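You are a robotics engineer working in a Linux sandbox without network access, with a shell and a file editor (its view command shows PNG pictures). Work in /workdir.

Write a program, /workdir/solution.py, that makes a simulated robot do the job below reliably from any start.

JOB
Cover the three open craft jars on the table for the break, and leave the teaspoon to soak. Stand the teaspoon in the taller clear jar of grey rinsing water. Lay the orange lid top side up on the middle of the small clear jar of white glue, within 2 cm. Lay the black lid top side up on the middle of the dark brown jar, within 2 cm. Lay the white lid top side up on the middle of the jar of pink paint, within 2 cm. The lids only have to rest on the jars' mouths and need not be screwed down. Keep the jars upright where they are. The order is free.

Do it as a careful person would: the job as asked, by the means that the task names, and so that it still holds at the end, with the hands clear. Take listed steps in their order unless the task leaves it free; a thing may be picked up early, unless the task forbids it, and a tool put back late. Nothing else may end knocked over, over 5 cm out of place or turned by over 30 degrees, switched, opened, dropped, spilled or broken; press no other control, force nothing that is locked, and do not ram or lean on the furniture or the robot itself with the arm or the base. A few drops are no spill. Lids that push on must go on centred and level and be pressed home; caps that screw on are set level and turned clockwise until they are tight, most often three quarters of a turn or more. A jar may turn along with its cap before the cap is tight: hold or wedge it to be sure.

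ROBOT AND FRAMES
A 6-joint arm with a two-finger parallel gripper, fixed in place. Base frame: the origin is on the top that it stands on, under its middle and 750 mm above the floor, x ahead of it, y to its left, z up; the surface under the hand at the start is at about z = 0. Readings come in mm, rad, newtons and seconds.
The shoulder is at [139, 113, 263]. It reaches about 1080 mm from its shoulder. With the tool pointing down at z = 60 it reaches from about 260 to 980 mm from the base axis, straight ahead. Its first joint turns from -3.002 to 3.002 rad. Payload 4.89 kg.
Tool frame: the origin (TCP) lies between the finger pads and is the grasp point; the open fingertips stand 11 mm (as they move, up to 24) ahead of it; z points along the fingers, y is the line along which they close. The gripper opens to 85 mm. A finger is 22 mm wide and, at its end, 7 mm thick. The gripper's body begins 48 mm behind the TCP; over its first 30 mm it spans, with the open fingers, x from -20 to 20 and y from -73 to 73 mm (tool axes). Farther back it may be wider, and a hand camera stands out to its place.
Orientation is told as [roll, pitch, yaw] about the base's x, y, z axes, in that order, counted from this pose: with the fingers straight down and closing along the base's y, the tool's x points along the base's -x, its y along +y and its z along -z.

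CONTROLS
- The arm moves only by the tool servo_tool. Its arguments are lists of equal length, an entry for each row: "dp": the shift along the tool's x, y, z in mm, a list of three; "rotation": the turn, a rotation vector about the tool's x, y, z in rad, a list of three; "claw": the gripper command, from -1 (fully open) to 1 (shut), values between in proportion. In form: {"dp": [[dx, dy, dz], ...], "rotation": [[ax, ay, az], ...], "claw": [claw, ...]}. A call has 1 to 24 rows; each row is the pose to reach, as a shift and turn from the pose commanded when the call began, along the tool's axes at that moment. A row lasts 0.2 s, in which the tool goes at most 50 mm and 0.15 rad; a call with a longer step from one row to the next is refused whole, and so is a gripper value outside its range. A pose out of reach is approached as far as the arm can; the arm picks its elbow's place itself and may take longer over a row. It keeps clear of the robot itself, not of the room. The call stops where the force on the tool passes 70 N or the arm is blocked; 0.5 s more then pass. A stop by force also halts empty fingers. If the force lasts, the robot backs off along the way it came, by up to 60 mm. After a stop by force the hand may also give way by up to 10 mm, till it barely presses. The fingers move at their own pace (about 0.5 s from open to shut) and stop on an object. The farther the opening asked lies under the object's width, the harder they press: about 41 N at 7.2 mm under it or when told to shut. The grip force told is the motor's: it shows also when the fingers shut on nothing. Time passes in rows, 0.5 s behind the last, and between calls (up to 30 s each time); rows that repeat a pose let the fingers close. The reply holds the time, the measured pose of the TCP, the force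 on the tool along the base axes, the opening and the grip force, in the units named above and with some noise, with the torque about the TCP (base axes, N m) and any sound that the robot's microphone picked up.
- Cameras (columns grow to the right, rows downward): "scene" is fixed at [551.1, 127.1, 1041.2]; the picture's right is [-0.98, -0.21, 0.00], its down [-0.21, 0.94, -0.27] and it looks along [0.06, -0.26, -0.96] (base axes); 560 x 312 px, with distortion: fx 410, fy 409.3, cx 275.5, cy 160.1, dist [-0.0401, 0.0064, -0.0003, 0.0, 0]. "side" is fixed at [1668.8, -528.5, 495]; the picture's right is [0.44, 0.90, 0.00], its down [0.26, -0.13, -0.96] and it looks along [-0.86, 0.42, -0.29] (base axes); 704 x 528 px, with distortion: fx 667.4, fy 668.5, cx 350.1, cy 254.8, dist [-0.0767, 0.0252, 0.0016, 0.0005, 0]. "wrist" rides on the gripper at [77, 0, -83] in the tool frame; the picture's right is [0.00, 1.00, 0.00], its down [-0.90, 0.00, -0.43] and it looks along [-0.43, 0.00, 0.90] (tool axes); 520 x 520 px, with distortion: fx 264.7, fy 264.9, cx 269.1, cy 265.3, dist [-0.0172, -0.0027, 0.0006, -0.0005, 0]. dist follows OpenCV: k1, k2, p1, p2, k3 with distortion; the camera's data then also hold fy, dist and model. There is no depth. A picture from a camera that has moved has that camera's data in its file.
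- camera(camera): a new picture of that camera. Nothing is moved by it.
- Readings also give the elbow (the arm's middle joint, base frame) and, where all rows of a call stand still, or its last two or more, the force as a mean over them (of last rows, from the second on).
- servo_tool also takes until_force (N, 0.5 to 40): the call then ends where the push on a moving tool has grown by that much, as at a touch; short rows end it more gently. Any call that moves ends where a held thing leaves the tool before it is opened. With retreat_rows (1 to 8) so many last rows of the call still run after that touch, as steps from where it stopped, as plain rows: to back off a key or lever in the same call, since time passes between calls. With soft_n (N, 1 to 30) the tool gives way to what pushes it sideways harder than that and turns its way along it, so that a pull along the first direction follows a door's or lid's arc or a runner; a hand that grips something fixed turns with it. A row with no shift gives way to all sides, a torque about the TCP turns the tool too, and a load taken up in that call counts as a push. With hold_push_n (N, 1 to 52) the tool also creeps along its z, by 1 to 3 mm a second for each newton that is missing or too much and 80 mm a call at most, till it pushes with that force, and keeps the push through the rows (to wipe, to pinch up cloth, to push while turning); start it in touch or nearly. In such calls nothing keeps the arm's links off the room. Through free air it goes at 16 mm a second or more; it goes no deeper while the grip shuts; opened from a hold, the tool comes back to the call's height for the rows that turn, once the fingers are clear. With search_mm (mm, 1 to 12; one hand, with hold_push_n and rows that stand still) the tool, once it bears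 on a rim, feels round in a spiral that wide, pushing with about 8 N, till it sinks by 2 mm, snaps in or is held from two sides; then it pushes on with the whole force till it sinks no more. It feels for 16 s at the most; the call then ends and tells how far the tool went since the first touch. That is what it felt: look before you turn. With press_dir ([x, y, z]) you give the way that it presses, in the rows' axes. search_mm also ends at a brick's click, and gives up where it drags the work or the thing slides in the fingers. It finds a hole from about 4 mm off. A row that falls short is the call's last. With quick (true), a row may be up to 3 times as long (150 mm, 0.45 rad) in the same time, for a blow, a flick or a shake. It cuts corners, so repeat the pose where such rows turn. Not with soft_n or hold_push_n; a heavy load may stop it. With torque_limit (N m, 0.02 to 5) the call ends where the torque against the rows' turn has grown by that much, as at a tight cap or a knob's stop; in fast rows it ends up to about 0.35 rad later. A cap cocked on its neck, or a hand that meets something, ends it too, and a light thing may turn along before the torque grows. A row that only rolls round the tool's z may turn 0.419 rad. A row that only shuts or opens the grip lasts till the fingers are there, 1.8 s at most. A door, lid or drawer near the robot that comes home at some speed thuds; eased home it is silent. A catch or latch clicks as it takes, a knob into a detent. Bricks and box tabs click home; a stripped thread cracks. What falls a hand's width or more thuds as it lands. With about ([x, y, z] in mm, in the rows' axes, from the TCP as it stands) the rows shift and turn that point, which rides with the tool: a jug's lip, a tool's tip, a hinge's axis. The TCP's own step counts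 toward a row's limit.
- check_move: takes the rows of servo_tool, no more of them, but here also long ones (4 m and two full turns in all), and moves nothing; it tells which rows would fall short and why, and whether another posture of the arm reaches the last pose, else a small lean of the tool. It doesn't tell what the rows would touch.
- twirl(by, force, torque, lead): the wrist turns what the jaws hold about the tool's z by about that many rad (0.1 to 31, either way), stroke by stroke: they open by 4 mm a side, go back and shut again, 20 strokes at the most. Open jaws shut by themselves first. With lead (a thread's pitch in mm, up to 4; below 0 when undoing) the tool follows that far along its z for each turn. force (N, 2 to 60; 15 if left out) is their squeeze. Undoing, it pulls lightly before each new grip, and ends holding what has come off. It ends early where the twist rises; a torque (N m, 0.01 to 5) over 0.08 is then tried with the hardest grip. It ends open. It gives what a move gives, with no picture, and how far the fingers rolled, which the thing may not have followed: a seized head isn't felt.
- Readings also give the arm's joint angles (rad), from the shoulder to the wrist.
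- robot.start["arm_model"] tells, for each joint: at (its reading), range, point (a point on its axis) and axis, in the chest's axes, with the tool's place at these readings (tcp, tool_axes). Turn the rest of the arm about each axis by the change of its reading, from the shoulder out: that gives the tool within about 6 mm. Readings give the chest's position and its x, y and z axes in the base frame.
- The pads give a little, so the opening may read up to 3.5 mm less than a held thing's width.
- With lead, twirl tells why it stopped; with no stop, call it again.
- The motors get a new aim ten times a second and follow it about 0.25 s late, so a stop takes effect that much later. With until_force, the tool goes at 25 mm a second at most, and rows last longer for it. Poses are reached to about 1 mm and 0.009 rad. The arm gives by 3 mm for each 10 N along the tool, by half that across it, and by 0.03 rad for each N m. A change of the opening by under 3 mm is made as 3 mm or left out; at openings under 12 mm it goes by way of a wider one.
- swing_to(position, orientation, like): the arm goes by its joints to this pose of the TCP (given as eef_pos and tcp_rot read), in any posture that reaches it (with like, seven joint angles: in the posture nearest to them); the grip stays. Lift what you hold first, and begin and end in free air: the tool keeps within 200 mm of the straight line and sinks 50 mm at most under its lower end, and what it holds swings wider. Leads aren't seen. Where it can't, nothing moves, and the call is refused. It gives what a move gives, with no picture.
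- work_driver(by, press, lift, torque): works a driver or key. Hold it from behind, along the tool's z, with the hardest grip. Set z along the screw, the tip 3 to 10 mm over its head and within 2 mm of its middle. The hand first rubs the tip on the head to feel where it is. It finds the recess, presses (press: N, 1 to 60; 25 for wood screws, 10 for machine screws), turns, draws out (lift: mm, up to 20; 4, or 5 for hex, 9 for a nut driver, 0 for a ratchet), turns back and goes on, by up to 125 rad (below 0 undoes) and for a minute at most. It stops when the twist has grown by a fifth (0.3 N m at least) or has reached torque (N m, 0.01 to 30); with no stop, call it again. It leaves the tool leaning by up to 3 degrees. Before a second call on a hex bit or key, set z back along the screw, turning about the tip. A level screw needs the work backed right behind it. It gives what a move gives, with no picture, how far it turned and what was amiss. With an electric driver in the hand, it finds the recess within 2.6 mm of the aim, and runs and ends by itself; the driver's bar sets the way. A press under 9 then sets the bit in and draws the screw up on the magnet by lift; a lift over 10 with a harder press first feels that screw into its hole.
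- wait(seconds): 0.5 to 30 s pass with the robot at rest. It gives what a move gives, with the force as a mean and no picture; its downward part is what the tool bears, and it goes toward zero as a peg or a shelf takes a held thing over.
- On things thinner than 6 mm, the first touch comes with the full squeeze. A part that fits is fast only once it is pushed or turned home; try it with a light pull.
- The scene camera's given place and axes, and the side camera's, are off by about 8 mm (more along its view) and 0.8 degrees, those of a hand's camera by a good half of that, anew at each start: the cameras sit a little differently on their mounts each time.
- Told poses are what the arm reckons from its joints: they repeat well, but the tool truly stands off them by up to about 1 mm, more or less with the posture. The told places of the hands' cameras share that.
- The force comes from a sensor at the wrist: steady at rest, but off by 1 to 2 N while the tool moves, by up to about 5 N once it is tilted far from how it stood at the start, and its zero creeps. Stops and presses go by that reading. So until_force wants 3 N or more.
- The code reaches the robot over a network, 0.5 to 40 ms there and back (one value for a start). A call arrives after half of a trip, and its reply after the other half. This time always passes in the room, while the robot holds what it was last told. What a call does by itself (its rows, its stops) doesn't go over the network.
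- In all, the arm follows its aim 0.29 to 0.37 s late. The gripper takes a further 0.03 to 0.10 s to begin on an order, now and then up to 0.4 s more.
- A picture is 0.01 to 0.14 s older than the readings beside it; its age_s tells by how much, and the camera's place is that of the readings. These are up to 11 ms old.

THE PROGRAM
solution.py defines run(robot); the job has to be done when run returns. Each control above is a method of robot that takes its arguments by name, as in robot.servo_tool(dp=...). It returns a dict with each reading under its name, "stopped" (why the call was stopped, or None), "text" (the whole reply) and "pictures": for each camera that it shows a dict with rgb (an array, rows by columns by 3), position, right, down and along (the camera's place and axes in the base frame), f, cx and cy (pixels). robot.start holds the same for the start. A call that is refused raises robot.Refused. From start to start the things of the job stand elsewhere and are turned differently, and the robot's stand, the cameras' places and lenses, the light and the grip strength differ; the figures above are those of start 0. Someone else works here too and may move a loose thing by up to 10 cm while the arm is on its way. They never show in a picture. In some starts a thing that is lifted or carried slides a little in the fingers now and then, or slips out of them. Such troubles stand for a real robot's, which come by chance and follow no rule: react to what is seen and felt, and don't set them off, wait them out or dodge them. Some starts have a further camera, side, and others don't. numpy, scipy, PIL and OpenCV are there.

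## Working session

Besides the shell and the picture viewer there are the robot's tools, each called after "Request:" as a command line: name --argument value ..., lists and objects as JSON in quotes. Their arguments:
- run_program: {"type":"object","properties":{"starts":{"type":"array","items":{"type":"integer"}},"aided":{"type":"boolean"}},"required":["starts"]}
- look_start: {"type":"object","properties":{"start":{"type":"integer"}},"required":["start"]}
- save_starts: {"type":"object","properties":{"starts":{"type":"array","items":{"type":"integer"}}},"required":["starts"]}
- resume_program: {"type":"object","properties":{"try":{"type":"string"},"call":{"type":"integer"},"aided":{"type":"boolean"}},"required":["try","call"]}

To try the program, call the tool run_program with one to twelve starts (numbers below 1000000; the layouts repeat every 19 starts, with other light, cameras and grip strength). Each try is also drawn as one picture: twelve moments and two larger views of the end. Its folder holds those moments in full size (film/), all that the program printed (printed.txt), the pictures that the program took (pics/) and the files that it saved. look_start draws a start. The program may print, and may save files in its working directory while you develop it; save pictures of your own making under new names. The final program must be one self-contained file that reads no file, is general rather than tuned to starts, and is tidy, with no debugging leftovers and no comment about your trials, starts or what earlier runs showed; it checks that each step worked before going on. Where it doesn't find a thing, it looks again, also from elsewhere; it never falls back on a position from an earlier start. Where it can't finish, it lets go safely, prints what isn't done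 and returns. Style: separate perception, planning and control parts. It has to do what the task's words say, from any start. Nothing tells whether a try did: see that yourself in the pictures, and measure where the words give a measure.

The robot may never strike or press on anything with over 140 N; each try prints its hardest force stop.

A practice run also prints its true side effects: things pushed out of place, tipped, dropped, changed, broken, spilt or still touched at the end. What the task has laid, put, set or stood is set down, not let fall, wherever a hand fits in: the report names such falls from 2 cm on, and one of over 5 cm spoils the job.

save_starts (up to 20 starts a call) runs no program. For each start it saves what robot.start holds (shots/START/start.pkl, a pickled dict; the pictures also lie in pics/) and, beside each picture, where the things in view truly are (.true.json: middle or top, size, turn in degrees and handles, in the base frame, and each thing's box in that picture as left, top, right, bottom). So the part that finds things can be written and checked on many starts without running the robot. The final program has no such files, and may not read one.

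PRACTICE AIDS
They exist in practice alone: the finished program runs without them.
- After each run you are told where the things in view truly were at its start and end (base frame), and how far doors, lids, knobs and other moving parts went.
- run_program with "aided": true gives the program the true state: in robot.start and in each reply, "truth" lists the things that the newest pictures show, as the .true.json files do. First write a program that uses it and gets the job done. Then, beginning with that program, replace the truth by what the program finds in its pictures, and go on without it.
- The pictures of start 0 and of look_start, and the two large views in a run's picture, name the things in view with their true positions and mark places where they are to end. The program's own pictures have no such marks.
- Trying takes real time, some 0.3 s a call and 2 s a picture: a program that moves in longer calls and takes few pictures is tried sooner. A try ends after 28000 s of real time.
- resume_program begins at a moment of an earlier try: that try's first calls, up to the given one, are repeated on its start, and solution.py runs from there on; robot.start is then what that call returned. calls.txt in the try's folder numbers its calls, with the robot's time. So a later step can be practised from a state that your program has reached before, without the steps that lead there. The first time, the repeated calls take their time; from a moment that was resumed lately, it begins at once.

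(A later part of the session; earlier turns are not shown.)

View /workdir/view/s.png

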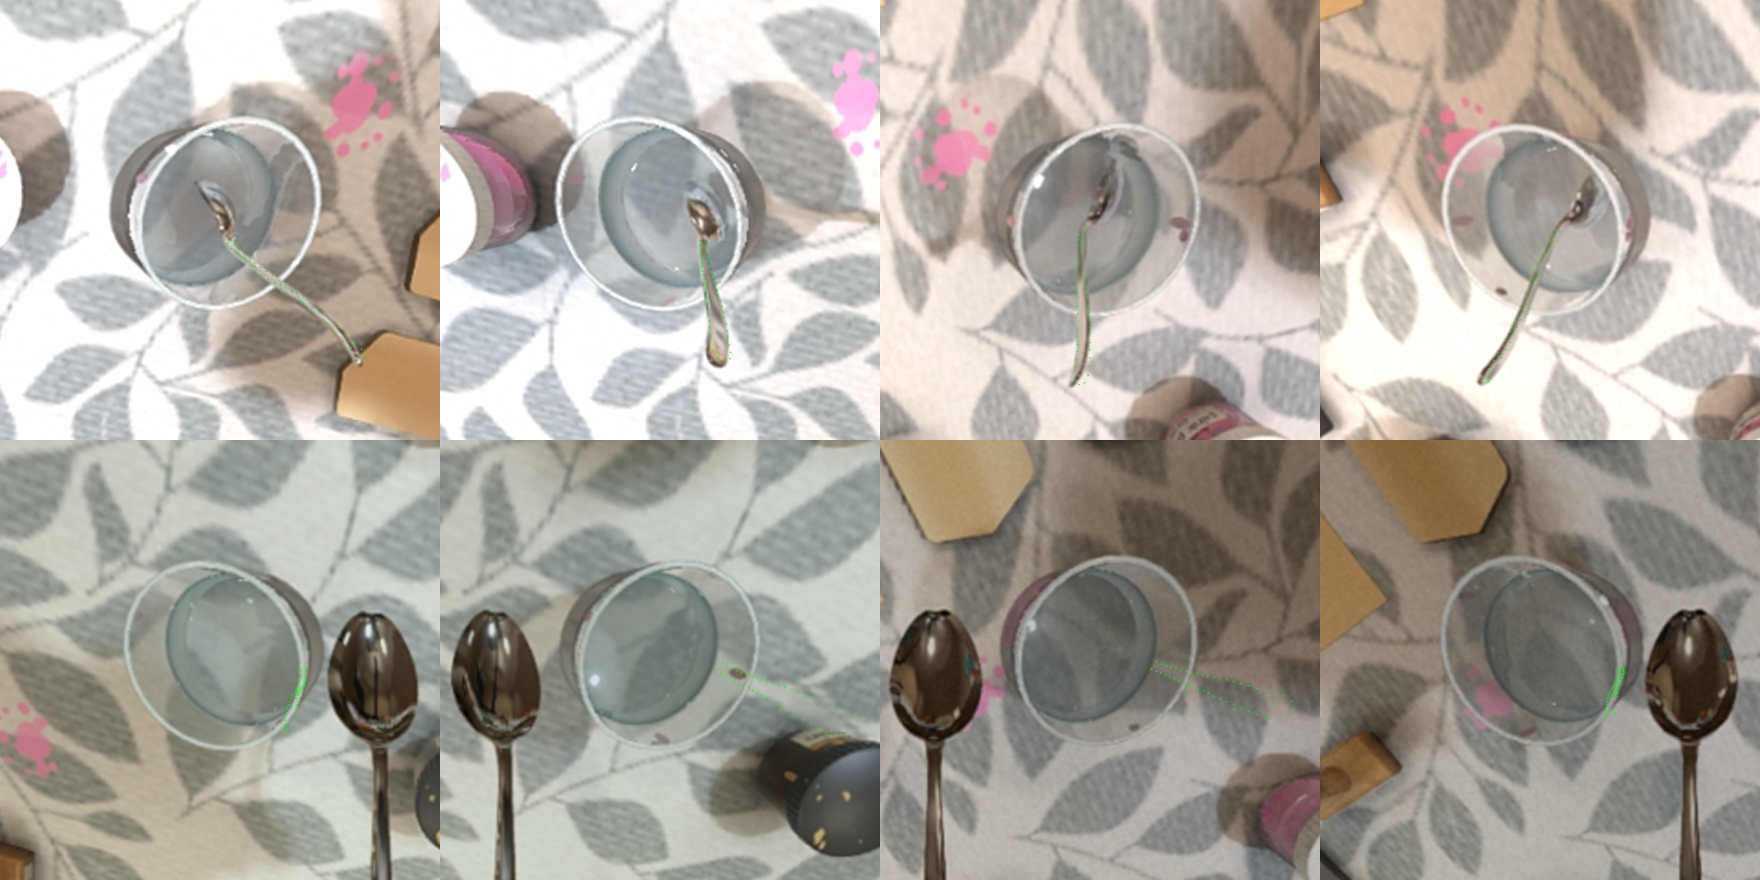

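```bash
cd /workdir && ls && cat build.sh && wc -l src/* && cat src/a_head.py src/b_view.py
```

```text
build.sh
cands.pkl
crop.py
dev
exp
feat.npy
ld.py
lg.sh
mosaic.py
mounts.pkl
mounts2.pkl
pics
runs
shots
show.py
solution.py
src
src_v1
start0
summ.py
t1.py
t10.py
t11.py
t12.py
t13.py
t14.py
t15.py
t16.py
t2.py
t3.py
t4.py
t5.py
t6.py
t7.py
t8.py
t9.py
view
#!/bin/bash
cd /workdir
if [ "$1" = final ]; then cat src/[a-y]_*.py | grep -v '#DEV' > solution.py; else cat src/[a-z]_*.py > solution.py; fi
python3 -c "import ast;ast.parse(open('solution.py').read())" && wc -l solution.py
  174 src/a_head.py
  202 src/b_view.py
  400 src/c_find.py
  326 src/d_plan.py
  358 src/e_control.py
   40 src/z_dev.py
 1500 total
"""Cover three craft jars with their lids and stand a teaspoon in the rinsing water.

Perception finds the things in pictures of the wrist camera, planning chooses
grasps and routes that the arm can reach without touching anything else, and
control carries them out, checking each step by sight and touch.

Lengths are in mm and angles in rad.  A pose is a 4 x 4 matrix, and most
functions also take stacks of them.  A lid's frame lies in the middle of its
open underside, a jar's in the middle of its foot, and the spoon's on the table
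under its middle, with x towards the bowl.
"""
import copy
import itertools
from functools import cached_property
from typing import NamedTuple

import cv2
import numpy as np
from scipy import ndimage, optimize
from scipy.spatial.transform import Rotation


# ----------------------------------------------------------------------------
# Geometry
# ----------------------------------------------------------------------------

X, Y, UP = np.eye(3)
FLAT = X + Y
DOWN = np.diag([-1.0, 1.0, -1.0, 1.0])      # the tool with its fingers straight down
DEGREE = np.pi / 180
inverse = np.linalg.inv


def dot(a, b):
    return np.sum(a * b, axis=-1)


def length(v):
    return np.linalg.norm(v, axis=-1)


def unit(v):
    return v / np.maximum(length(v), 1e-9)[..., None]


def along(axis, amounts):
    return np.multiply.outer(amounts, axis)


def shift(vector):
    vector = np.asarray(vector, float)
    pose = np.tile(np.eye(4), vector.shape[:-1] + (1, 1))
    pose[..., :3, 3] = vector
    return pose


def turn(rotation_vector):
    vector = np.array(rotation_vector, float)
    pose = np.tile(np.eye(4), vector.shape[:-1] + (1, 1))
    pose[..., :3, :3] = Rotation.from_rotvec(vector.reshape(-1, 3)).as_matrix().reshape(vector.shape + (3,))
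    return pose


def about(axis, angles):
    return turn(along(axis, angles))


def place(pose):
    return pose[..., :3, 3]


def heading(pose, axis):
    """The direction of one of a pose's own axes."""
    return pose[..., :3, :3] @ axis


def rotation(pose):
    vectors = Rotation.from_matrix(pose[..., :3, :3].reshape(-1, 3, 3)).as_rotvec()
    return vectors.reshape(pose.shape[:-2] + (3,))


def slope(pose):
    """The angle between a pose's z axis and the vertical."""
    return np.arccos(np.clip(pose[..., 2, 2], -1, 1))


def carry(pose, points):
    return points @ np.swapaxes(pose[..., :3, :3], -1, -2) + pose[..., None, :3, 3]


def raised(pose, heights):
    return shift(along(UP, heights)) @ pose


def moved_to(pose, position):
    return shift(position - place(pose)) @ pose


def between(first, second, fractions):
    step = inverse(first) @ second
    return first @ shift(along(place(step), fractions)) @ turn(along(rotation(step), fractions))


def combinations(*values):
    """Every combination of the given values, as one flat array for each."""
    return [grid.ravel() for grid in np.meshgrid(*values, indexing="ij")]


def circle(radii, height, count=72):
    angles = np.linspace(0, 2 * np.pi, count, endpoint=False)
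    return along(np.column_stack([np.cos(angles), np.sin(angles), 0 * angles]), radii) + height * UP


# ----------------------------------------------------------------------------
# What the things and the hand look like
# ----------------------------------------------------------------------------

class Round(NamedTuple):
    radius: float
    height: float
    rings: tuple        # radius and height of each circle that shows as an edge
    tint: tuple         # ranges of brightness, redness and blueness against the tablecloth
    sure: float         # the share of its edges that has to be seen


LID_RADIUS, LID_HEIGHT = 31.5, 14.0
LID_EDGE = ((31.2, 12.0),)
JAR_HEIGHT = 50.0
FILLED_JAR = ((27.0, 21.0), (28.3, JAR_HEIGHT))
SEAT_HEIGHT = 43.0                          # of a lid's underside when it sits over a jar's mouth
WATER_FLOOR = 4.0

ROUND = {
    "orange lid": Round(LID_RADIUS, LID_HEIGHT, LID_EDGE, ((0.35, 1.1), (0.25, 1.0), (-0.9, -0.3)), 0.7),
    "black lid": Round(LID_RADIUS, LID_HEIGHT, LID_EDGE, ((0.15, 0.5), (-0.15, 0.15), (-0.12, 0.2)), 0.75),
    "white lid": Round(LID_RADIUS, LID_HEIGHT, LID_EDGE, ((0.7, 1.6), (-0.1, 0.12), (-0.14, 0.12)), 0.75),
    "glue jar": Round(29.0, JAR_HEIGHT, FILLED_JAR, ((0.55, 1.6), (-0.08, 0.15), (-0.2, 0.08)), 0.42),
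    "brown jar": Round(29.0, JAR_HEIGHT, ((28.5, JAR_HEIGHT),), ((0.0, 0.2), (-0.1, 1.5), (-1.0, 0.05)), 0.65),
    "paint jar": Round(29.0, JAR_HEIGHT, FILLED_JAR, ((0.45, 1.2), (0.2, 0.9), (0.08, 0.45)), 0.4),
    "water jar": Round(37.0, 80.0, ((34.3, 42.0), (36.5, 80.0)), ((0.45, 0.95), (-0.12, 0.1), (-0.1, 0.1)), 0.42),
}
JAR_OF = {"orange lid": "glue jar", "black lid": "brown jar", "white lid": "paint jar"}
WATER, SPOON = "water jar", "teaspoon"

SPOON_SHAPE = np.array([                    # station along the spoon, half width, height of its edge
    (-70, 1.3, 1.8), (-68, 3.4, 1.8), (-64, 4.2, 2.1), (-48, 3.7, 3.6), (-36, 3.4, 5.3), (-24, 2.8, 7.7),
    (-10, 2.3, 10.6), (6, 1.9, 13.0), (15, 1.8, 13.5), (20, 2.3, 12.8), (23, 3.2, 11.6), (26, 6.0, 10.8),
    (30, 9.8, 10.4), (35, 12.5, 10.2), (40, 13.8, 10.0), (45, 14.2, 9.9), (50, 13.5, 9.8), (55, 12.3, 9.6),
    (60, 10.2, 9.5), (65, 7.3, 9.3), (68, 3.8, 9.2), (70, 0.5, 9.2)])
BOWL, SPOON_TIP, SPOON_MIDDLE = 46.0, 70.0, 7.0
SPOON_RESTS = (shift(along(UP, [7, 7, 7, 8])) @ about(Y, np.array([0, 0, 0, 4]) * DEGREE)      # level, rocked, bowl down
               @ about(X, np.array([0, 15, -15, 180]) * DEGREE) @ shift(-SPOON_MIDDLE * UP))

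LENS = np.array([77.0, 0.0, -83.0])         # the wrist camera's nominal place on the tool
WIDE, LID_RELEASE, SPOON_OPENING = 85.0, 78.0, 28.0
PAD_HALF_WIDTH, PAD_THICKNESS = 11.0, 7.0
PLATE_MIDDLE, PLATE_HALF = np.array([25.0, -50.0, 50.0]), np.array([135.0, 170.0, 52.0])     # the robot's own stand
POST, POST_RADIUS = np.array([-70.0, -165.0, 0.0]), 28.0


def spoon_spine(stations):
    return along(X, stations) + along(UP, np.interp(stations, SPOON_SHAPE[:, 0], SPOON_SHAPE[:, 2]))


def plate_distance(points):
    return length(np.maximum(np.abs(points - PLATE_MIDDLE) - PLATE_HALF, 0))


def fingertip(opening):
    """How far the fingertips stand ahead of the TCP: they swing on an arc as they open."""
    def rise(width):
        return 1 - np.sqrt(1 - ((width / 2 - 5) / 57) ** 2)
    return 24.0 - 13.0 * rise(opening) / rise(WIDE)


# ----------------------------------------------------------------------------
# Perception: pictures
# ----------------------------------------------------------------------------

class Grid:
    """A regular raster over the table."""

    def __init__(self, points, margin, step):
        points = np.reshape(points, (-1, 3))[:, :2]
        self.low, self.step = points.min(0) - margin, step
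        self.shape = tuple(np.ceil((points.max(0) + margin - self.low) / step).astype(int).tolist()[::-1])

    def point(self, row, column):
        return along(X, self.low[0] + self.step * column) + along(Y, self.low[1] + self.step * row)

    def cell(self, points):
        """Row and column of the points, not rounded."""
        return np.moveaxis((points[..., 1::-1] - self.low[::-1]) / self.step, -1, 0)

    def points(self):
        return self.point(*np.indices(self.shape))


class View:
    """A wrist picture, freed of distortion, with the hand and its load masked out."""

    def __init__(self, picture, tool, opening, mount, load=None):
        self.lens = np.array([[picture["f"], 0, picture["cx"]],
                              [0, picture.get("fy", picture["f"]), picture["cy"]], [0, 0, 1]])
        distortion = np.array(picture.get("dist", np.zeros(5)), float)
        maps = cv2.initUndistortRectifyMap(self.lens, distortion, None, self.lens,
                                           picture["rgb"].shape[1::-1], cv2.CV_32FC1)
        self.rgb = np.float32(cv2.remap(picture["rgb"], *maps, cv2.INTER_CUBIC, borderMode=cv2.BORDER_REPLICATE) / 255)
        axes = np.column_stack([picture[key] for key in ("right", "down", "along")])
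        self.told = shift(picture["position"]) @ turn(Rotation.from_matrix(axes).as_rotvec())
        self.tool, self.opening, self.load = tool, opening, load
        self.remount(mount)

    def remount(self, mount):
        """Correct the camera's told pose by the error of its mount."""
        self.camera = self.told @ mount
        self.free = np.pad(np.ones(np.subtract(self.rgb.shape[:2], 4), np.uint8), 2)
        half, tip = self.opening / 2, fingertip(self.opening)
        pad = [(x, half + y, tip + z) for x in (-12, 12) for y in (-1, 9) for z in (1, -40)]
        link = [(x, y, z) for x in (-20, 20) for y, z in ((half - 1, tip - 38), (half + 26, tip - 38), (8, -66), (76, -66))]
        body = [(x, y, z) for x in (-20, 20) for y in (0, 40) for z in (-46, -66)]
        parts = [np.multiply(part, (1, side, 1)) for part in (pad, link, body) for side in (1, -1)]
        for part in parts + ([] if self.load is None else [self.load]):
            corners = np.int32(np.rint(self.project(carry(self.tool, part))))
            cv2.fillConvexPoly(self.free, cv2.convexHull(corners), 0)

    def project(self, points):
        local = (points - place(self.camera)) @ (self.camera[:3, :3] @ self.lens.T)
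        return np.clip(local[..., :2] / np.maximum(local[..., 2:], 1.0), -9999, 9999)

    def read(self, image, pixels):
        """The image's values at the pixels, and which of these are in free sight."""
        flat = np.float32(pixels).reshape(-1, 2)
        rows = np.pad(flat, ((0, -len(flat) % 256), (0, 0))).reshape(-1, 256, 2)
        values = cv2.remap(image, rows, None, cv2.INTER_LINEAR).reshape(rows.size // 2, -1)
        seen = cv2.remap(self.free, rows, None, cv2.INTER_NEAREST).ravel() > 0
        return values[:len(flat)].reshape(pixels.shape[:-1] + (-1,)), seen[:len(flat)].reshape(pixels.shape[:-1])

    def colours(self, points):
        values, seen = self.read(self.rgb, self.project(points))
        return values[seen]

    def sees(self, points, slant=1.1):
        """Whether most of the points are in sight, from steeply enough above."""
        ray = place(self.camera) - points.mean(0)
        return length(ray * FLAT) < slant * ray[2] and len(self.colours(points)) > 0.6 * len(points)

    def from_above(self, grid, height, image=None, slant=1.1):
        """The picture laid onto a level plane, and where on it the picture holds."""
        corner = np.r_[grid.low, height] - place(self.camera)
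        warp = self.lens @ self.camera[:3, :3].T @ np.column_stack([grid.step * X, grid.step * Y, corner])
        near = np.zeros(grid.shape, np.uint8)
        nadir = np.rint(-corner[:2] / grid.step).astype(int).tolist()
        cv2.circle(near, nadir, int(max(-slant * corner[2] / grid.step, 0)), 1, -1)
        flat, free = (cv2.warpPerspective(source, warp, grid.shape[::-1], flags=way | cv2.WARP_INVERSE_MAP)
                      for source, way in ((self.rgb if image is None else image, cv2.INTER_LINEAR),
                                          (self.free, cv2.INTER_NEAREST)))
        return flat, (free & near) > 0

    @cached_property
    def smooth(self):
        return blur(self.rgb, 0.8)

    @cached_property
    def level(self):
        return log_level(self.rgb)

    @cached_property
    def edges(self):
        return edge_field(self.level, 0.02)

    @cached_property
    def streaks(self):
        return blur(edge_field(self.level, 0.08), 2.5)

    @cached_property
    def relative(self):
        """The colours against the light ground of the tablecloth nearby."""
        grey = self.rgb.mean(-1)
        pale = (np.ptp(self.rgb, axis=-1) < 0.4 * self.rgb.max(-1)) & (self.free > 0)
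        pale &= grey >= np.percentile(grey[pale], 60) if pale.any() else True
        cast = np.median(self.rgb[pale] / (grey[pale, None] + 1e-3), axis=0) if pale.any() else 1.0
        ground = ndimage.percentile_filter(cv2.resize(grey, None, fx=0.125, fy=0.125, interpolation=cv2.INTER_AREA), 80, 15)
        ground = np.maximum(cv2.resize(blur(ground, 2), grey.shape[::-1]), 0.5 * np.percentile(grey, 90))
        return np.float32(self.rgb / cast / (ground[..., None] + 1e-3))

    @cached_property
    def cloth(self):
        """Where the picture has the pale, nearly grey colours of the tablecloth."""
        colour = blur(self.relative, 1.0)
        return np.uint8((np.ptp(colour, axis=-1) < 0.25 * colour.max(-1)) & (colour.mean(-1) > 0.36))


def blur(image, sigma):
    return cv2.GaussianBlur(image, (0, 0), sigma)


def erode(mask, size):
    return cv2.erode(np.uint8(mask), np.ones((size, size)), borderValue=0) > 0


def log_level(colour):
    return np.log(blur(colour, 0.8) + 0.08)


def edge_field(level, faint):
    """Edge directions as doubled angles; their length nears one where the contrast is well over faint."""
    gx, gy = (cv2.Sobel(level, cv2.CV_32F, *order, scale=1 / 8) for order in ((1, 0), (0, 1)))
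    xx, yy, xy = (cv2.transform(product, np.full((1, 3), 1 / 3)) for product in (gx * gx, gy * gy, gx * gy))
    return np.dstack([xx - yy, 2 * xy]) / (xx + yy + faint ** 2)[..., None]


def vertex(before, at, after):
    """Where a parabola through three samples peaks, counted from the middle one."""
    return 0.5 * (before - after) / np.minimum(before - 2 * at + after, -1e-9)


def peaks(score, spacing, count):
    rows, columns = np.nonzero((score == ndimage.maximum_filter(score, spacing)) & (score > 0))
    order = np.argsort(-score[rows, columns])[:count]
    return zip(rows[order], columns[order])


# ----------------------------------------------------------------------------
# Perception: the camera's mount
# ----------------------------------------------------------------------------

def match_pattern(views, reach, half=16):
    """Pairs of table points at which two views show the same patch of the cloth's pattern."""
    grid = Grid([place(view.camera) for view in views], 300, 1.5)
    flats = []
    for view in views:
        grey, seen = view.from_above(grid, 0.0, view.level.mean(-1), slant=1.0)
        cloth = view.from_above(grid, 0.0, view.cloth)[0] > 0
        usable = erode(cloth, 2 * half + 1) & erode(seen, 2 * (half + reach) + 1)
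        flats.append((grey - blur(grey, 6), usable[::24, ::24]))
    for (i, (first, in_first)), (j, (second, in_second)) in itertools.combinations(enumerate(flats), 2):
        for row, column in 24 * np.argwhere(in_first & in_second):
            patch, field = (image[row - size:row + size + 1, column - size:column + size + 1]
                            for image, size in ((first, half), (second, half + reach)))
            score = cv2.matchTemplate(field, patch, cv2.TM_CCOEFF_NORMED)
            r, c = np.unravel_index(score.argmax(), score.shape)
            if score[r, c] > 0.8 and 0 < min(r, c) and max(r, c) < 2 * reach:
                yield (i, j), (grid.point(row, column),
                               grid.point(row + r - reach + vertex(*score[r - 1:r + 2, c]),
                                          column + c - reach + vertex(*score[r, c - 1:c + 2])))


def calibrate(views):
    """The error of the camera's mount that makes the views agree on the tablecloth; None if they share too little."""
    def mount(values):
        return shift(values[:3]) @ turn(values[3:] / 500)

    def gaps(values):
        cameras = told @ mount(values)
        rays = (cameras[pairs, :3, :3] @ local[..., None])[..., 0]
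        origins = place(cameras)[pairs]
        hits = origins - rays * (origins[..., 2:] / rays[..., 2:])
        return np.r_[(hits[:, 0] - hits[:, 1])[:, :2].ravel(), values / 30]

    told, values = np.array([view.told for view in views]), np.zeros(6)
    for reach in (14, 4):
        for view in views:
            view.remount(mount(values))
        matches = list(match_pattern(views, reach))
        if len(matches) < 30:
            return None
        pairs, points = map(np.array, zip(*matches))
        cameras = (told @ mount(values))[pairs]
        local = ((points - place(cameras))[..., None, :] @ cameras[..., :3, :3])[..., 0, :]
        for loss, scale in (("soft_l1", 1.0), ("cauchy", 0.4)):
            values = optimize.least_squares(gaps, values, loss=loss, f_scale=scale).x
    for view in views:
        view.remount(mount(values))
    return mount(values)
```

```bash
cd /workdir && cat src/c_find.py
```

```text
# ----------------------------------------------------------------------------
# Perception: outlines
# ----------------------------------------------------------------------------

SLIDING = (3, 3, 0, 0, 0, 0)
ROCKING = (3, 3, 0, 0.1, 0, 0.04)
LOOSE = (5, 5, 8, 0.2, 0.2, 0)


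class Outline:
    """Closed curves on a thing that show as edges; those of a solid hide each other, save for the first."""

    def __init__(self, curves, solid=False):
        self.curves, self.solid = np.array(curves), solid
        self.points = self.curves.reshape(-1, 3)

    def project(self, view, poses):
        return view.project(carry(poses, self.points)).reshape(poses.shape[:-2] + self.curves.shape[:2] + (2,))

    def trace(self, view, poses):
        """The outline's pixels and outward normals in a view."""
        pixels = self.project(view, poses)
        normals = unit(np.roll(pixels, -1, -2) - np.roll(pixels, 1, -2))[..., ::-1] * (1, -1)
        normals *= np.sign(dot(normals, pixels - pixels.mean(-2, keepdims=True)).sum(-1))[..., None, None]
        if self.solid:
            hidden = dot(pixels - pixels[..., :1, :, :], normals)[..., None] < 0
            pixels, normals = (np.where(hidden, values[..., :1, :, :], values) for values in (pixels, normals))
        return (values.reshape(poses.shape[:-2] + (-1, 2)) for values in (pixels, normals))

    def support(self, views, poses):
        """The share of the outline that lies on edges of its own direction."""
        total = weight = 0.0
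        for view in views:
            agreement, seen = edge_agreement(view, view.edges, *self.trace(view, poses))
            total += agreement.mean(-1)
            weight += seen.mean(-1)
        return total / np.maximum(weight, 0.5)

    score = support

    def snap(self, views, pose, freedom, swell=1.0, reaches=(4, 3, 2, 2), frame=None):
        """Fit the outline to the edges nearest to it, looking ever fewer pixels far.

        freedom holds the likely errors of the pose along and about the axes of frame
        (its own, unless given), and swell that of the outline's size in pixels.
        """
        def posed(values):
            step = values[..., :6] * freedom
            return frame @ shift(step[..., :3]) @ turn(step[..., 3:]) @ inverse(frame) @ pose

        frame, values = pose if frame is None else frame, np.zeros(7)
        for reach in reaches:
            slopes, gaps, weights = [], [], []
            for view in views:
                pixels, normals = self.trace(view, posed(values + np.vstack([np.zeros(7), 0.01 * np.eye(7)[:6]])))
                gap, weight = nearest_edges(view, pixels[0] + normals[0] * swell * values[6], normals[0], reach)
                slopes.append(np.column_stack([dot(pixels[1:] - pixels[0], normals[0]).T / 0.01, np.full(len(gap), swell)]))
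                gaps.append(gap)
                weights.append(weight)
            slopes, gaps, weights = map(np.concatenate, (slopes, gaps, weights))
            step = np.zeros(7)
            for _ in range(6):
                trusted = slopes.T * weights / (1 + ((gaps - slopes @ step) / (0.3 * reach)) ** 2)
                step = np.linalg.solve(trusted @ slopes + np.eye(7), trusted @ gaps - values)
            values += step
        return posed(values)


def edge_agreement(view, edges, pixels, normals):
    """How well an edge field matches these normals, from -1 to 1, and which of the pixels are in sight."""
    field, seen = view.read(edges, pixels)
    nx, ny = np.moveaxis(normals, -1, 0)
    return (field[..., 0] * (nx * nx - ny * ny) + field[..., 1] * 2 * nx * ny) * seen, seen


def nearest_edges(view, pixels, normals, reach, pitch=0.5):
    """How far along each normal the next clear edge lies, and how clear it is."""
    offsets = np.arange(-reach - 2 * pitch, reach + 2.5 * pitch, pitch)
    colour, seen = view.read(view.smooth, pixels[:, None] + normals[:, None] * offsets[:, None])
    contrast = length(colour[:, 2:] - colour[:, :-2]) / (2 * pitch) / (colour.mean((1, 2))[:, None] + 0.08)
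    before, at, after = contrast[:, :-2], contrast[:, 1:-1], contrast[:, 2:]
    crest = np.sqrt(at) * (at >= before) * (at >= after) * np.exp(-0.5 * (offsets[2:-2] / reach) ** 2)
    chosen = np.arange(len(pixels)), crest.argmax(1)
    gap = offsets[2:-2][chosen[1]] + pitch * np.clip(vertex(before[chosen], at[chosen], after[chosen]), -1, 1)
    return gap, seen.all(1) * (crest[chosen] > 0) * at[chosen] ** 2 / (at[chosen] ** 2 + 0.04 ** 2)


class SpoonOutline(Outline):
    """The silhouette of the spoon or of its handle alone, from whichever side it is seen."""

    def __init__(self, with_bowl):
        stations = np.r_[-70, -68, -64:20:4.0, np.r_[20:68:2.0, 68, 70] if with_bowl else []]
        self.handle, self.bowl = (stations > -67) & (stations < 21), (stations > 27) & (stations < 67)
        half = np.interp(stations, SPOON_SHAPE[:, 0], SPOON_SHAPE[:, 1])
        depth = np.maximum(0.83 * (half - 3.2), 1.0)
        sections = along(Y, np.outer(half, (-1, -0.7, 0, 0.7, 1, 0))) - along(UP, np.outer(depth, (0, 0.7, 1, 0.7, 0, 0)))
        sections[stations < 25, -1, 2] = 1.0
        super().__init__(spoon_spine(stations)[:, None] + sections)

    def project(self, view, poses):
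        """The outermost pixel of each cross-section, up one side and down the other."""
        pixels = super().project(view, poses)
        axis = pixels[..., -1:, :1, :] - pixels[..., :1, :1, :]
        out = pixels[..., 0] * axis[..., 1] - pixels[..., 1] * axis[..., 0]
        first, second = (np.take_along_axis(pixels, index[..., None, None], -2)[..., 0, :]
                         for index in (out.argmin(-1), out.argmax(-1)))
        return np.concatenate([first, second[..., ::-1, :]], -2)[..., None, :, :]

    def score(self, views, poses):
        """High only if both sides show as edges, the handle stands out from the ground and the bowl gleams."""
        def sides(values, axis):
            first, second = np.split(values, 2, axis)
            return first, np.flip(second, axis)

        total = weight = 0.0
        for view in views:
            pixels, normals = self.trace(view, poses)
            edges = sides(edge_agreement(view, view.edges, pixels, normals)[0], -1)
            first, second = sides(pixels, -2)
            samples = [*sides(pixels + 3.5 * normals, -2), *(first + share * (second - first) for share in (0.18, 0.5, 0.82))]
            level, seen = view.read(view.level[..., 1], np.stack(samples))
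            beside, inside = level[:2, ..., 0], level[2:, ..., 0]
            excess = np.maximum(beside.min(0) - inside.min(0), inside.max(0) - beside.max(0))
            gleam = np.abs(np.diff(inside, axis=0)).mean(0)
            total += np.stack([np.mean(edges, 0), np.tanh(excess / 0.2), *edges, np.tanh(gleam / 0.2)]) * seen.all(0)
            weight += seen.all(0)
        parts = [self.handle] * 2 + [self.bowl] * 3
        shares = [values[..., part].mean(-1) / np.maximum(weight[..., part].mean(-1), 0.5 * len(views))
                  for values, part in zip(total, parts) if part.any()]
        return np.exp(np.log(np.maximum(shares, 0.02)).mean(0))


def handle_streak(views, poses):
    """How well strong edges run along the spoon's handle; forgives an error of a few pixels."""
    total = 0.0
    for view in views:
        pixels = view.project(carry(poses, spoon_spine(np.arange(-66, 19, 6.0))))
        across = unit(pixels[..., -1:, ::-1] - pixels[..., :1, ::-1]) * (1, -1)
        total += np.sqrt(np.maximum(edge_agreement(view, view.streaks, pixels, across)[0], 0)).mean(-1)
    return total / len(views)


OUTLINE = {name: Outline([circle(*ring) for ring in kind.rings]) for name, kind in ROUND.items()}
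OUTLINE.update(dict.fromkeys(JAR_OF, Outline([circle(*LID_EDGE[0]), circle(LID_EDGE[0][0], 0.0)], solid=True)))
OUTLINE[SPOON], HANDLE = SpoonOutline(with_bowl=True), SpoonOutline(with_bowl=False)
SCATTER = np.vstack([np.zeros(6), np.random.default_rng(0).normal(size=(299, 6))])


def scores(score, views, poses):
    return np.concatenate([score(views, part) for part in np.array_split(poses, len(poses) // 300 + 1)])


def likeliest(score, views, poses, count=1):
    return poses[np.argsort(-scores(score, views, poses))[:count]]


def climb(score, views, pose, freedom, frame=None):
    """The pose nearby that scores best; freedom and frame are as for Outline.snap."""
    frame = pose if frame is None else frame
    for share in (1.0, 0.6, 0.35, 0.2):
        steps = SCATTER * freedom * share
        pose = likeliest(score, views, frame @ shift(steps[:, :3]) @ turn(steps[:, 3:]) @ inverse(frame) @ pose)[0]
    return pose


# ----------------------------------------------------------------------------
# Perception: finding the things
# ----------------------------------------------------------------------------

def ring_support(views, grid, radius, height):
    """For a level circle round each cell, the share of it that the views show as an edge."""
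    fields = np.zeros(grid.shape + (3,), np.float32)
    for view in views:
        colour, seen = view.from_above(grid, height)
        fields += np.dstack([edge_field(log_level(colour), 0.015 * grid.step), np.ones_like(seen)]) * erode(seen, 5)[..., None]
    reach = int(radius / grid.step) + 3
    x, y = np.meshgrid(*[np.arange(-reach, reach + 1)] * 2)
    ring, angle = np.exp(-2 * (np.hypot(x, y) - radius / grid.step) ** 2), 2 * np.arctan2(y, x)
    cos, sin, seen = (cv2.filter2D(field, -1, ring * factor / ring.sum(), borderType=cv2.BORDER_CONSTANT)
                      for field, factor in zip(cv2.split(fields), (np.cos(angle), np.sin(angle), 1)))
    return (cos + sin) / np.maximum(seen, 1.0)


def tint(views, points, centre):
    """Brightness, redness and blueness at the points, against the tablecloth round the centre."""
    surroundings = centre * FLAT + circle(np.linspace(42, 85, 8), 0.0, 36)
    tints = []
    for view in views:
        cloth = view.colours(surroundings)
        cloth = cloth[np.ptp(cloth, axis=1) < 0.4 * cloth.max(1)]
        if len(cloth) >= 20 and view.sees(points):
            ground = np.median(cloth[cloth.sum(1) >= np.percentile(cloth.sum(1), 65)], axis=0)
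            red, green, blue = colour = np.median(view.colours(points), axis=0) / ground + 1e-3
            tints.append((colour.mean(), (red - green) / colour.mean(), (blue - green) / colour.mean()))
    return np.median(tints, axis=0) if tints else None


def off_colour(views, name, pose):
    """How far the middle of a round thing at this pose is from the colour that it should have."""
    radius, height = ROUND[name].rings[0]
    middle = circle(radius * np.linspace(0.2, 0.75, 5), height, 24).reshape(-1, 3)
    seen = tint(views, carry(pose, middle), place(pose))
    return np.inf if seen is None else np.abs(seen - np.clip(seen, *np.transpose(ROUND[name].tint))).sum()


def ring_peaks(views, name, grid, base):
    """Level poses at this height whose rings show as edges round the right colour, with their scores."""
    support = np.mean([ring_support(views, grid, radius, base + height) for radius, height in ROUND[name].rings], axis=0)
    poses = [(shift(grid.point(*cell) + base * UP), support[cell]) for cell in peaks(support, 9, 14)]
    return ranked((pose, score - 2 * off_colour(views, name, pose)) for pose, score in poses)


def ranked(scored, least=0.0):
    return sorted((entry for entry in scored if entry[1] > least), key=lambda entry: -entry[1])


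def nearest_views(views, points, count=4):
    seeing = (view for view in views if view.sees(points))
    return sorted(seeing, key=lambda view: length(place(view.camera) - points.mean(0)))[:count]


def find_jar(views, name, grid):
    """Poses and scores of what may be this jar, open and upright on the table."""
    return [(OUTLINE[name].snap(nearest_views(views, carry(pose, OUTLINE[name].points[::8])) or views, pose, SLIDING), score)
            for pose, score in ring_peaks(views, name, grid, 0.0)[:4]]


def find_lid(views, name, grid):
    """Poses and scores of what may be this lid: flat on the table, or else lying on something."""
    outline, found = OUTLINE[name], []
    for base in (0.0, SEAT_HEIGHT + 2, 15.0, 30.0):
        for pose, _ in ring_peaks(views, name, grid, base)[:3]:
            near = nearest_views(views, carry(pose, outline.points[::8]))
            if len(near) > 1:
                pose = outline.snap(near, pose, LOOSE, swell=0.2, reaches=(8, 6, 4, 3, 2, 2))
                if abs(pose[2, 3]) < 4 and slope(pose) < 6 * DEGREE:
                    pose = outline.snap(near, shift(place(pose) * FLAT), SLIDING)
                if pose[2, 3] > -1:
                    found.append((pose, outline.support(near, pose) - 2 * off_colour(near, name, pose)))
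        if ranked(found, 0.85):
            break
    return ranked(found)


def dark_spots(views, grid, count):
    """The places that most look like the spoon's bowl: a small dark patch with lighter ground round it."""
    total, weight = np.zeros((2,) + grid.shape, np.float32)
    for view in views:
        grey, seen = view.from_above(grid, 10.0, np.minimum(view.relative.mean(-1), 0.7))
        total += grey * seen
        weight += seen
    grey = (total + 0.007) / (weight + 0.01)
    size = 2 * int(20 / grid.step) + 1
    grey = blur(grey, 4 / grid.step)
    hollow = cv2.morphologyEx(grey, cv2.MORPH_BLACKHAT, cv2.getStructuringElement(cv2.MORPH_ELLIPSE, (size, size)))
    return [grid.point(*cell) for cell in peaks(blur(hollow, 5 / grid.step), size // 2, count)]


def on_cloth(views, points):
    """The share of the points that lie on the tablecloth."""
    return np.mean(np.concatenate([value[seen] for value, seen in (view.read(view.cloth, view.project(points)) for view in views)] + [[[0]]]))


def find_spoon(views, grid):
    """Poses and scores of what may be the spoon, lying on the table either way up."""
    outline, found = OUTLINE[SPOON], []
    dy, yaw = combinations(np.arange(-6, 7, 2), np.arange(0, 360, 1.5) * DEGREE)
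    layouts = about(UP, yaw) @ shift(along(Y, dy) - BOWL * X)
    for spot in dark_spots(views, grid, 8 + 3 * len(views)):
        near = nearest_views(views, spot + circle(30.0, 10.0))
        for rest in SPOON_RESTS if near else ():
            poses = likeliest(handle_streak, near, shift(spot) @ layouts @ rest, 30)
            pose = likeliest(outline.score, near, (poses[:, None] @ shift(along(X, np.arange(-12, 13, 3)))).reshape(-1, 4, 4))[0]
            if outline.score(near, pose) > 0.35:
                middle = raised(pose @ inverse(rest), SPOON_MIDDLE)
                pose = climb(outline.score, near, pose, (3, 1.2, 0, 0.06, 0, 0.02), middle)
                ground = min(on_cloth(near, carry(pose, spoon_spine(np.arange(*part)) + side * aside * Y))
                             for part, aside in (((-60, 20, 4), 13), ((30, 66, 2), 21)) for side in (1, -1))
                found.append((outline.snap(near, pose, ROCKING, 0.5, frame=middle), outline.score(near, pose) * (0.8 + 0.2 * ground)))
    return ranked(found)


def find_standing_spoon(views, jar):
    """Poses and scores of what may be the spoon, with its tip in the water jar and its handle against the rim."""
    radius, height = ROUND[WATER].rings[1]
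    near = nearest_views(views, place(jar) + circle(1.5 * radius, height))
    if len(near) < 2:
        return []
    azimuth, skew, elevation, roll = (DEGREE * values for values in combinations(
        np.arange(0, 360, 4), np.arange(-30, 31, 10), (53, 60, 67, 74), (0, 90, 180, 270)))
    contact = spoon_spine(SPOON_TIP - (height - WATER_FLOOR) / np.sin(elevation))
    poses = (jar @ about(UP, azimuth) @ shift((3 - radius) * X + height * UP) @ about(UP, skew)
             @ about(Y, elevation) @ about(X, roll) @ shift(-contact))
    poses = [climb(HANDLE.score, near, pose, (3, 2, 2, 0.3, 0.04, 0.04), pose @ shift(spoon_spine(-25.0)))
             for pose in likeliest(handle_streak, near, poses, 12)]
    return ranked((pose, HANDLE.score(near, pose)) for pose in poses)


def sure(name):
    """The score from which a find is believed."""
    return 0.6 if name == SPOON else ROUND[name].sure


def find(views, name, grid):
    """Poses and scores of what may be the named thing, the likeliest first."""
    if name == SPOON:
        return find_spoon(views, grid)
    return find_lid(views, name, grid) if name in JAR_OF else find_jar(views, name, grid)


# ----------------------------------------------------------------------------
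# Perception: what the hand holds
# ----------------------------------------------------------------------------

def as_seen_from_tool(view):
    """The same picture in the tool's frame, with the load no longer masked."""
    twin = copy.copy(view)
    twin.told, twin.tool, twin.load = inverse(view.tool) @ view.told, np.eye(4), None
    twin.remount(inverse(view.told) @ view.camera)
    return twin


def pinched_spoon(pose, pinch, opening):
    """How the pads may have squared up a spoon that lay like this: by the edges of its handle, or rolled onto its faces."""
    stations = np.arange(-60, 10)
    station = stations[length(carry(pose, spoon_spine(stations)) - pinch).argmin()]
    ends = spoon_spine(station + np.array([-PAD_HALF_WIDTH, PAD_HALF_WIDTH]))
    own, held = (shift(line.mean(0) * (X + UP)) @ about(Y, np.arctan2(line[0, 2] - line[1, 2], line[1, 0] - line[0, 0]))
                 for line in (ends, carry(pose, ends)))
    rolls = np.array([90, -90] if opening < 4.5 else [0] if pose[1, 1] > 0 else [180]) * DEGREE
    return held @ about(X, rolls) @ inverse(own)


def held_pose(views, name, expected):
    """Where a thing sits in the fingers, in the tool's frame, and how well it is seen there.

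    Between the flat pads it can do little but slide in their plane and turn about the line along which they close.
    """
    def score(views, poses):
        moves = (carry(poses, marks) - carry(expected, marks)) * (X + UP)
        return outline.score(views, poses) - stiffness * length(moves).mean(-1)

    views, outline = [as_seen_from_tool(view) for view in views], OUTLINE[name]
    pinch = shift(UP * (fingertip(views[0].opening) - 6))
    if name == SPOON:
        starts, marks = pinched_spoon(expected, place(pinch), views[0].opening), spoon_spine(SPOON_SHAPE[:, 0])
        freedom, stiffness = (1, 0.5, 1, 0.02, 0.02, 0.02), 0.014
    else:
        starts, marks, freedom, stiffness = expected[None], outline.points[::8], (1, 0.5, 1, 0.005, 0.03, 0.005), 0.003
    dx, dz, pitch = combinations(np.arange(-15, 16, 3), np.arange(-12, 13, 3), np.arange(-30, 31, 3) * DEGREE)
    slides = shift(along(X, dx) + along(UP, dz)) @ pinch @ about(Y, pitch) @ inverse(pinch)
    poses = [*starts, *likeliest(score, views, (slides[:, None] @ starts).reshape(-1, 4, 4), 3)]
    pose = likeliest(score, views, np.array([climb(score, views, pose, freedom, shift(place(pose))) for pose in poses]))[0]
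    pose = outline.snap(views, pose, freedom, swell=0.2, reaches=(3, 2, 2), frame=shift(place(pose)))
    return pose, outline.score(views, pose)


# ----------------------------------------------------------------------------
# Perception: the table and what else stands on it
# ----------------------------------------------------------------------------

class Clutter:
    """The space that other things may fill: all above the table through which no view has seen the cloth."""
    LAYER, LAYERS = 10.0, 20

    def __init__(self, views, own):
        """own holds the middles and radii of places taken by things that are tracked by themselves."""
        self.grid = Grid([place(view.camera) for view in views], 300, 6.0)
        cloth, seen = np.sum([self.cloth_at(view, 0.0) for view in views], axis=0)
        labels, _ = ndimage.label(erode(cloth > 0.6 * seen, 3))
        cells = np.argwhere(labels == np.bincount(labels[labels > 0], minlength=1).argmax())
        self.table = cv2.fillConvexPoly(np.zeros(self.grid.shape, np.uint8), cv2.convexHull(np.int32(cells[:, ::-1])), 1) > 0
        points = self.grid.points()
        other = self.table & (plate_distance(points) > 15)
        for centre, radius in own:
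            other &= length((points - centre) * FLAT) > radius
        self.filled = np.tile(other, (self.LAYERS, 1, 1))
        self.carve(views)

    def cloth_at(self, view, height):
        cloth, seen = view.from_above(self.grid, height, view.cloth, slant=1.3)
        return (cloth > 0) & seen, seen

    def carve(self, views):
        for view, layer in itertools.product(views, range(self.LAYERS)):
            self.filled[layer] &= ~self.cloth_at(view, layer * self.LAYER)[0]
        self.filled = np.logical_and.accumulate(self.filled)
        self.gap = ndimage.distance_transform_edt(~self.filled, (self.LAYER, self.grid.step, self.grid.step)) - self.grid.step
        self.room = ndimage.distance_transform_edt(self.table & ~self.filled[0], self.grid.step)

    def distance(self, points):
        cells = [points[..., 2] / self.LAYER, *self.grid.cell(points)]
        above = np.maximum(points[..., 2] - self.LAYER * (self.LAYERS - 1), 0)
        return ndimage.map_coordinates(self.gap, cells, order=1, mode="nearest") + above

    def room_at(self, points):
        """How far it is from these places to the nearest clutter or edge of the table."""
        return ndimage.map_coordinates(self.room, self.grid.cell(points), order=1)
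```

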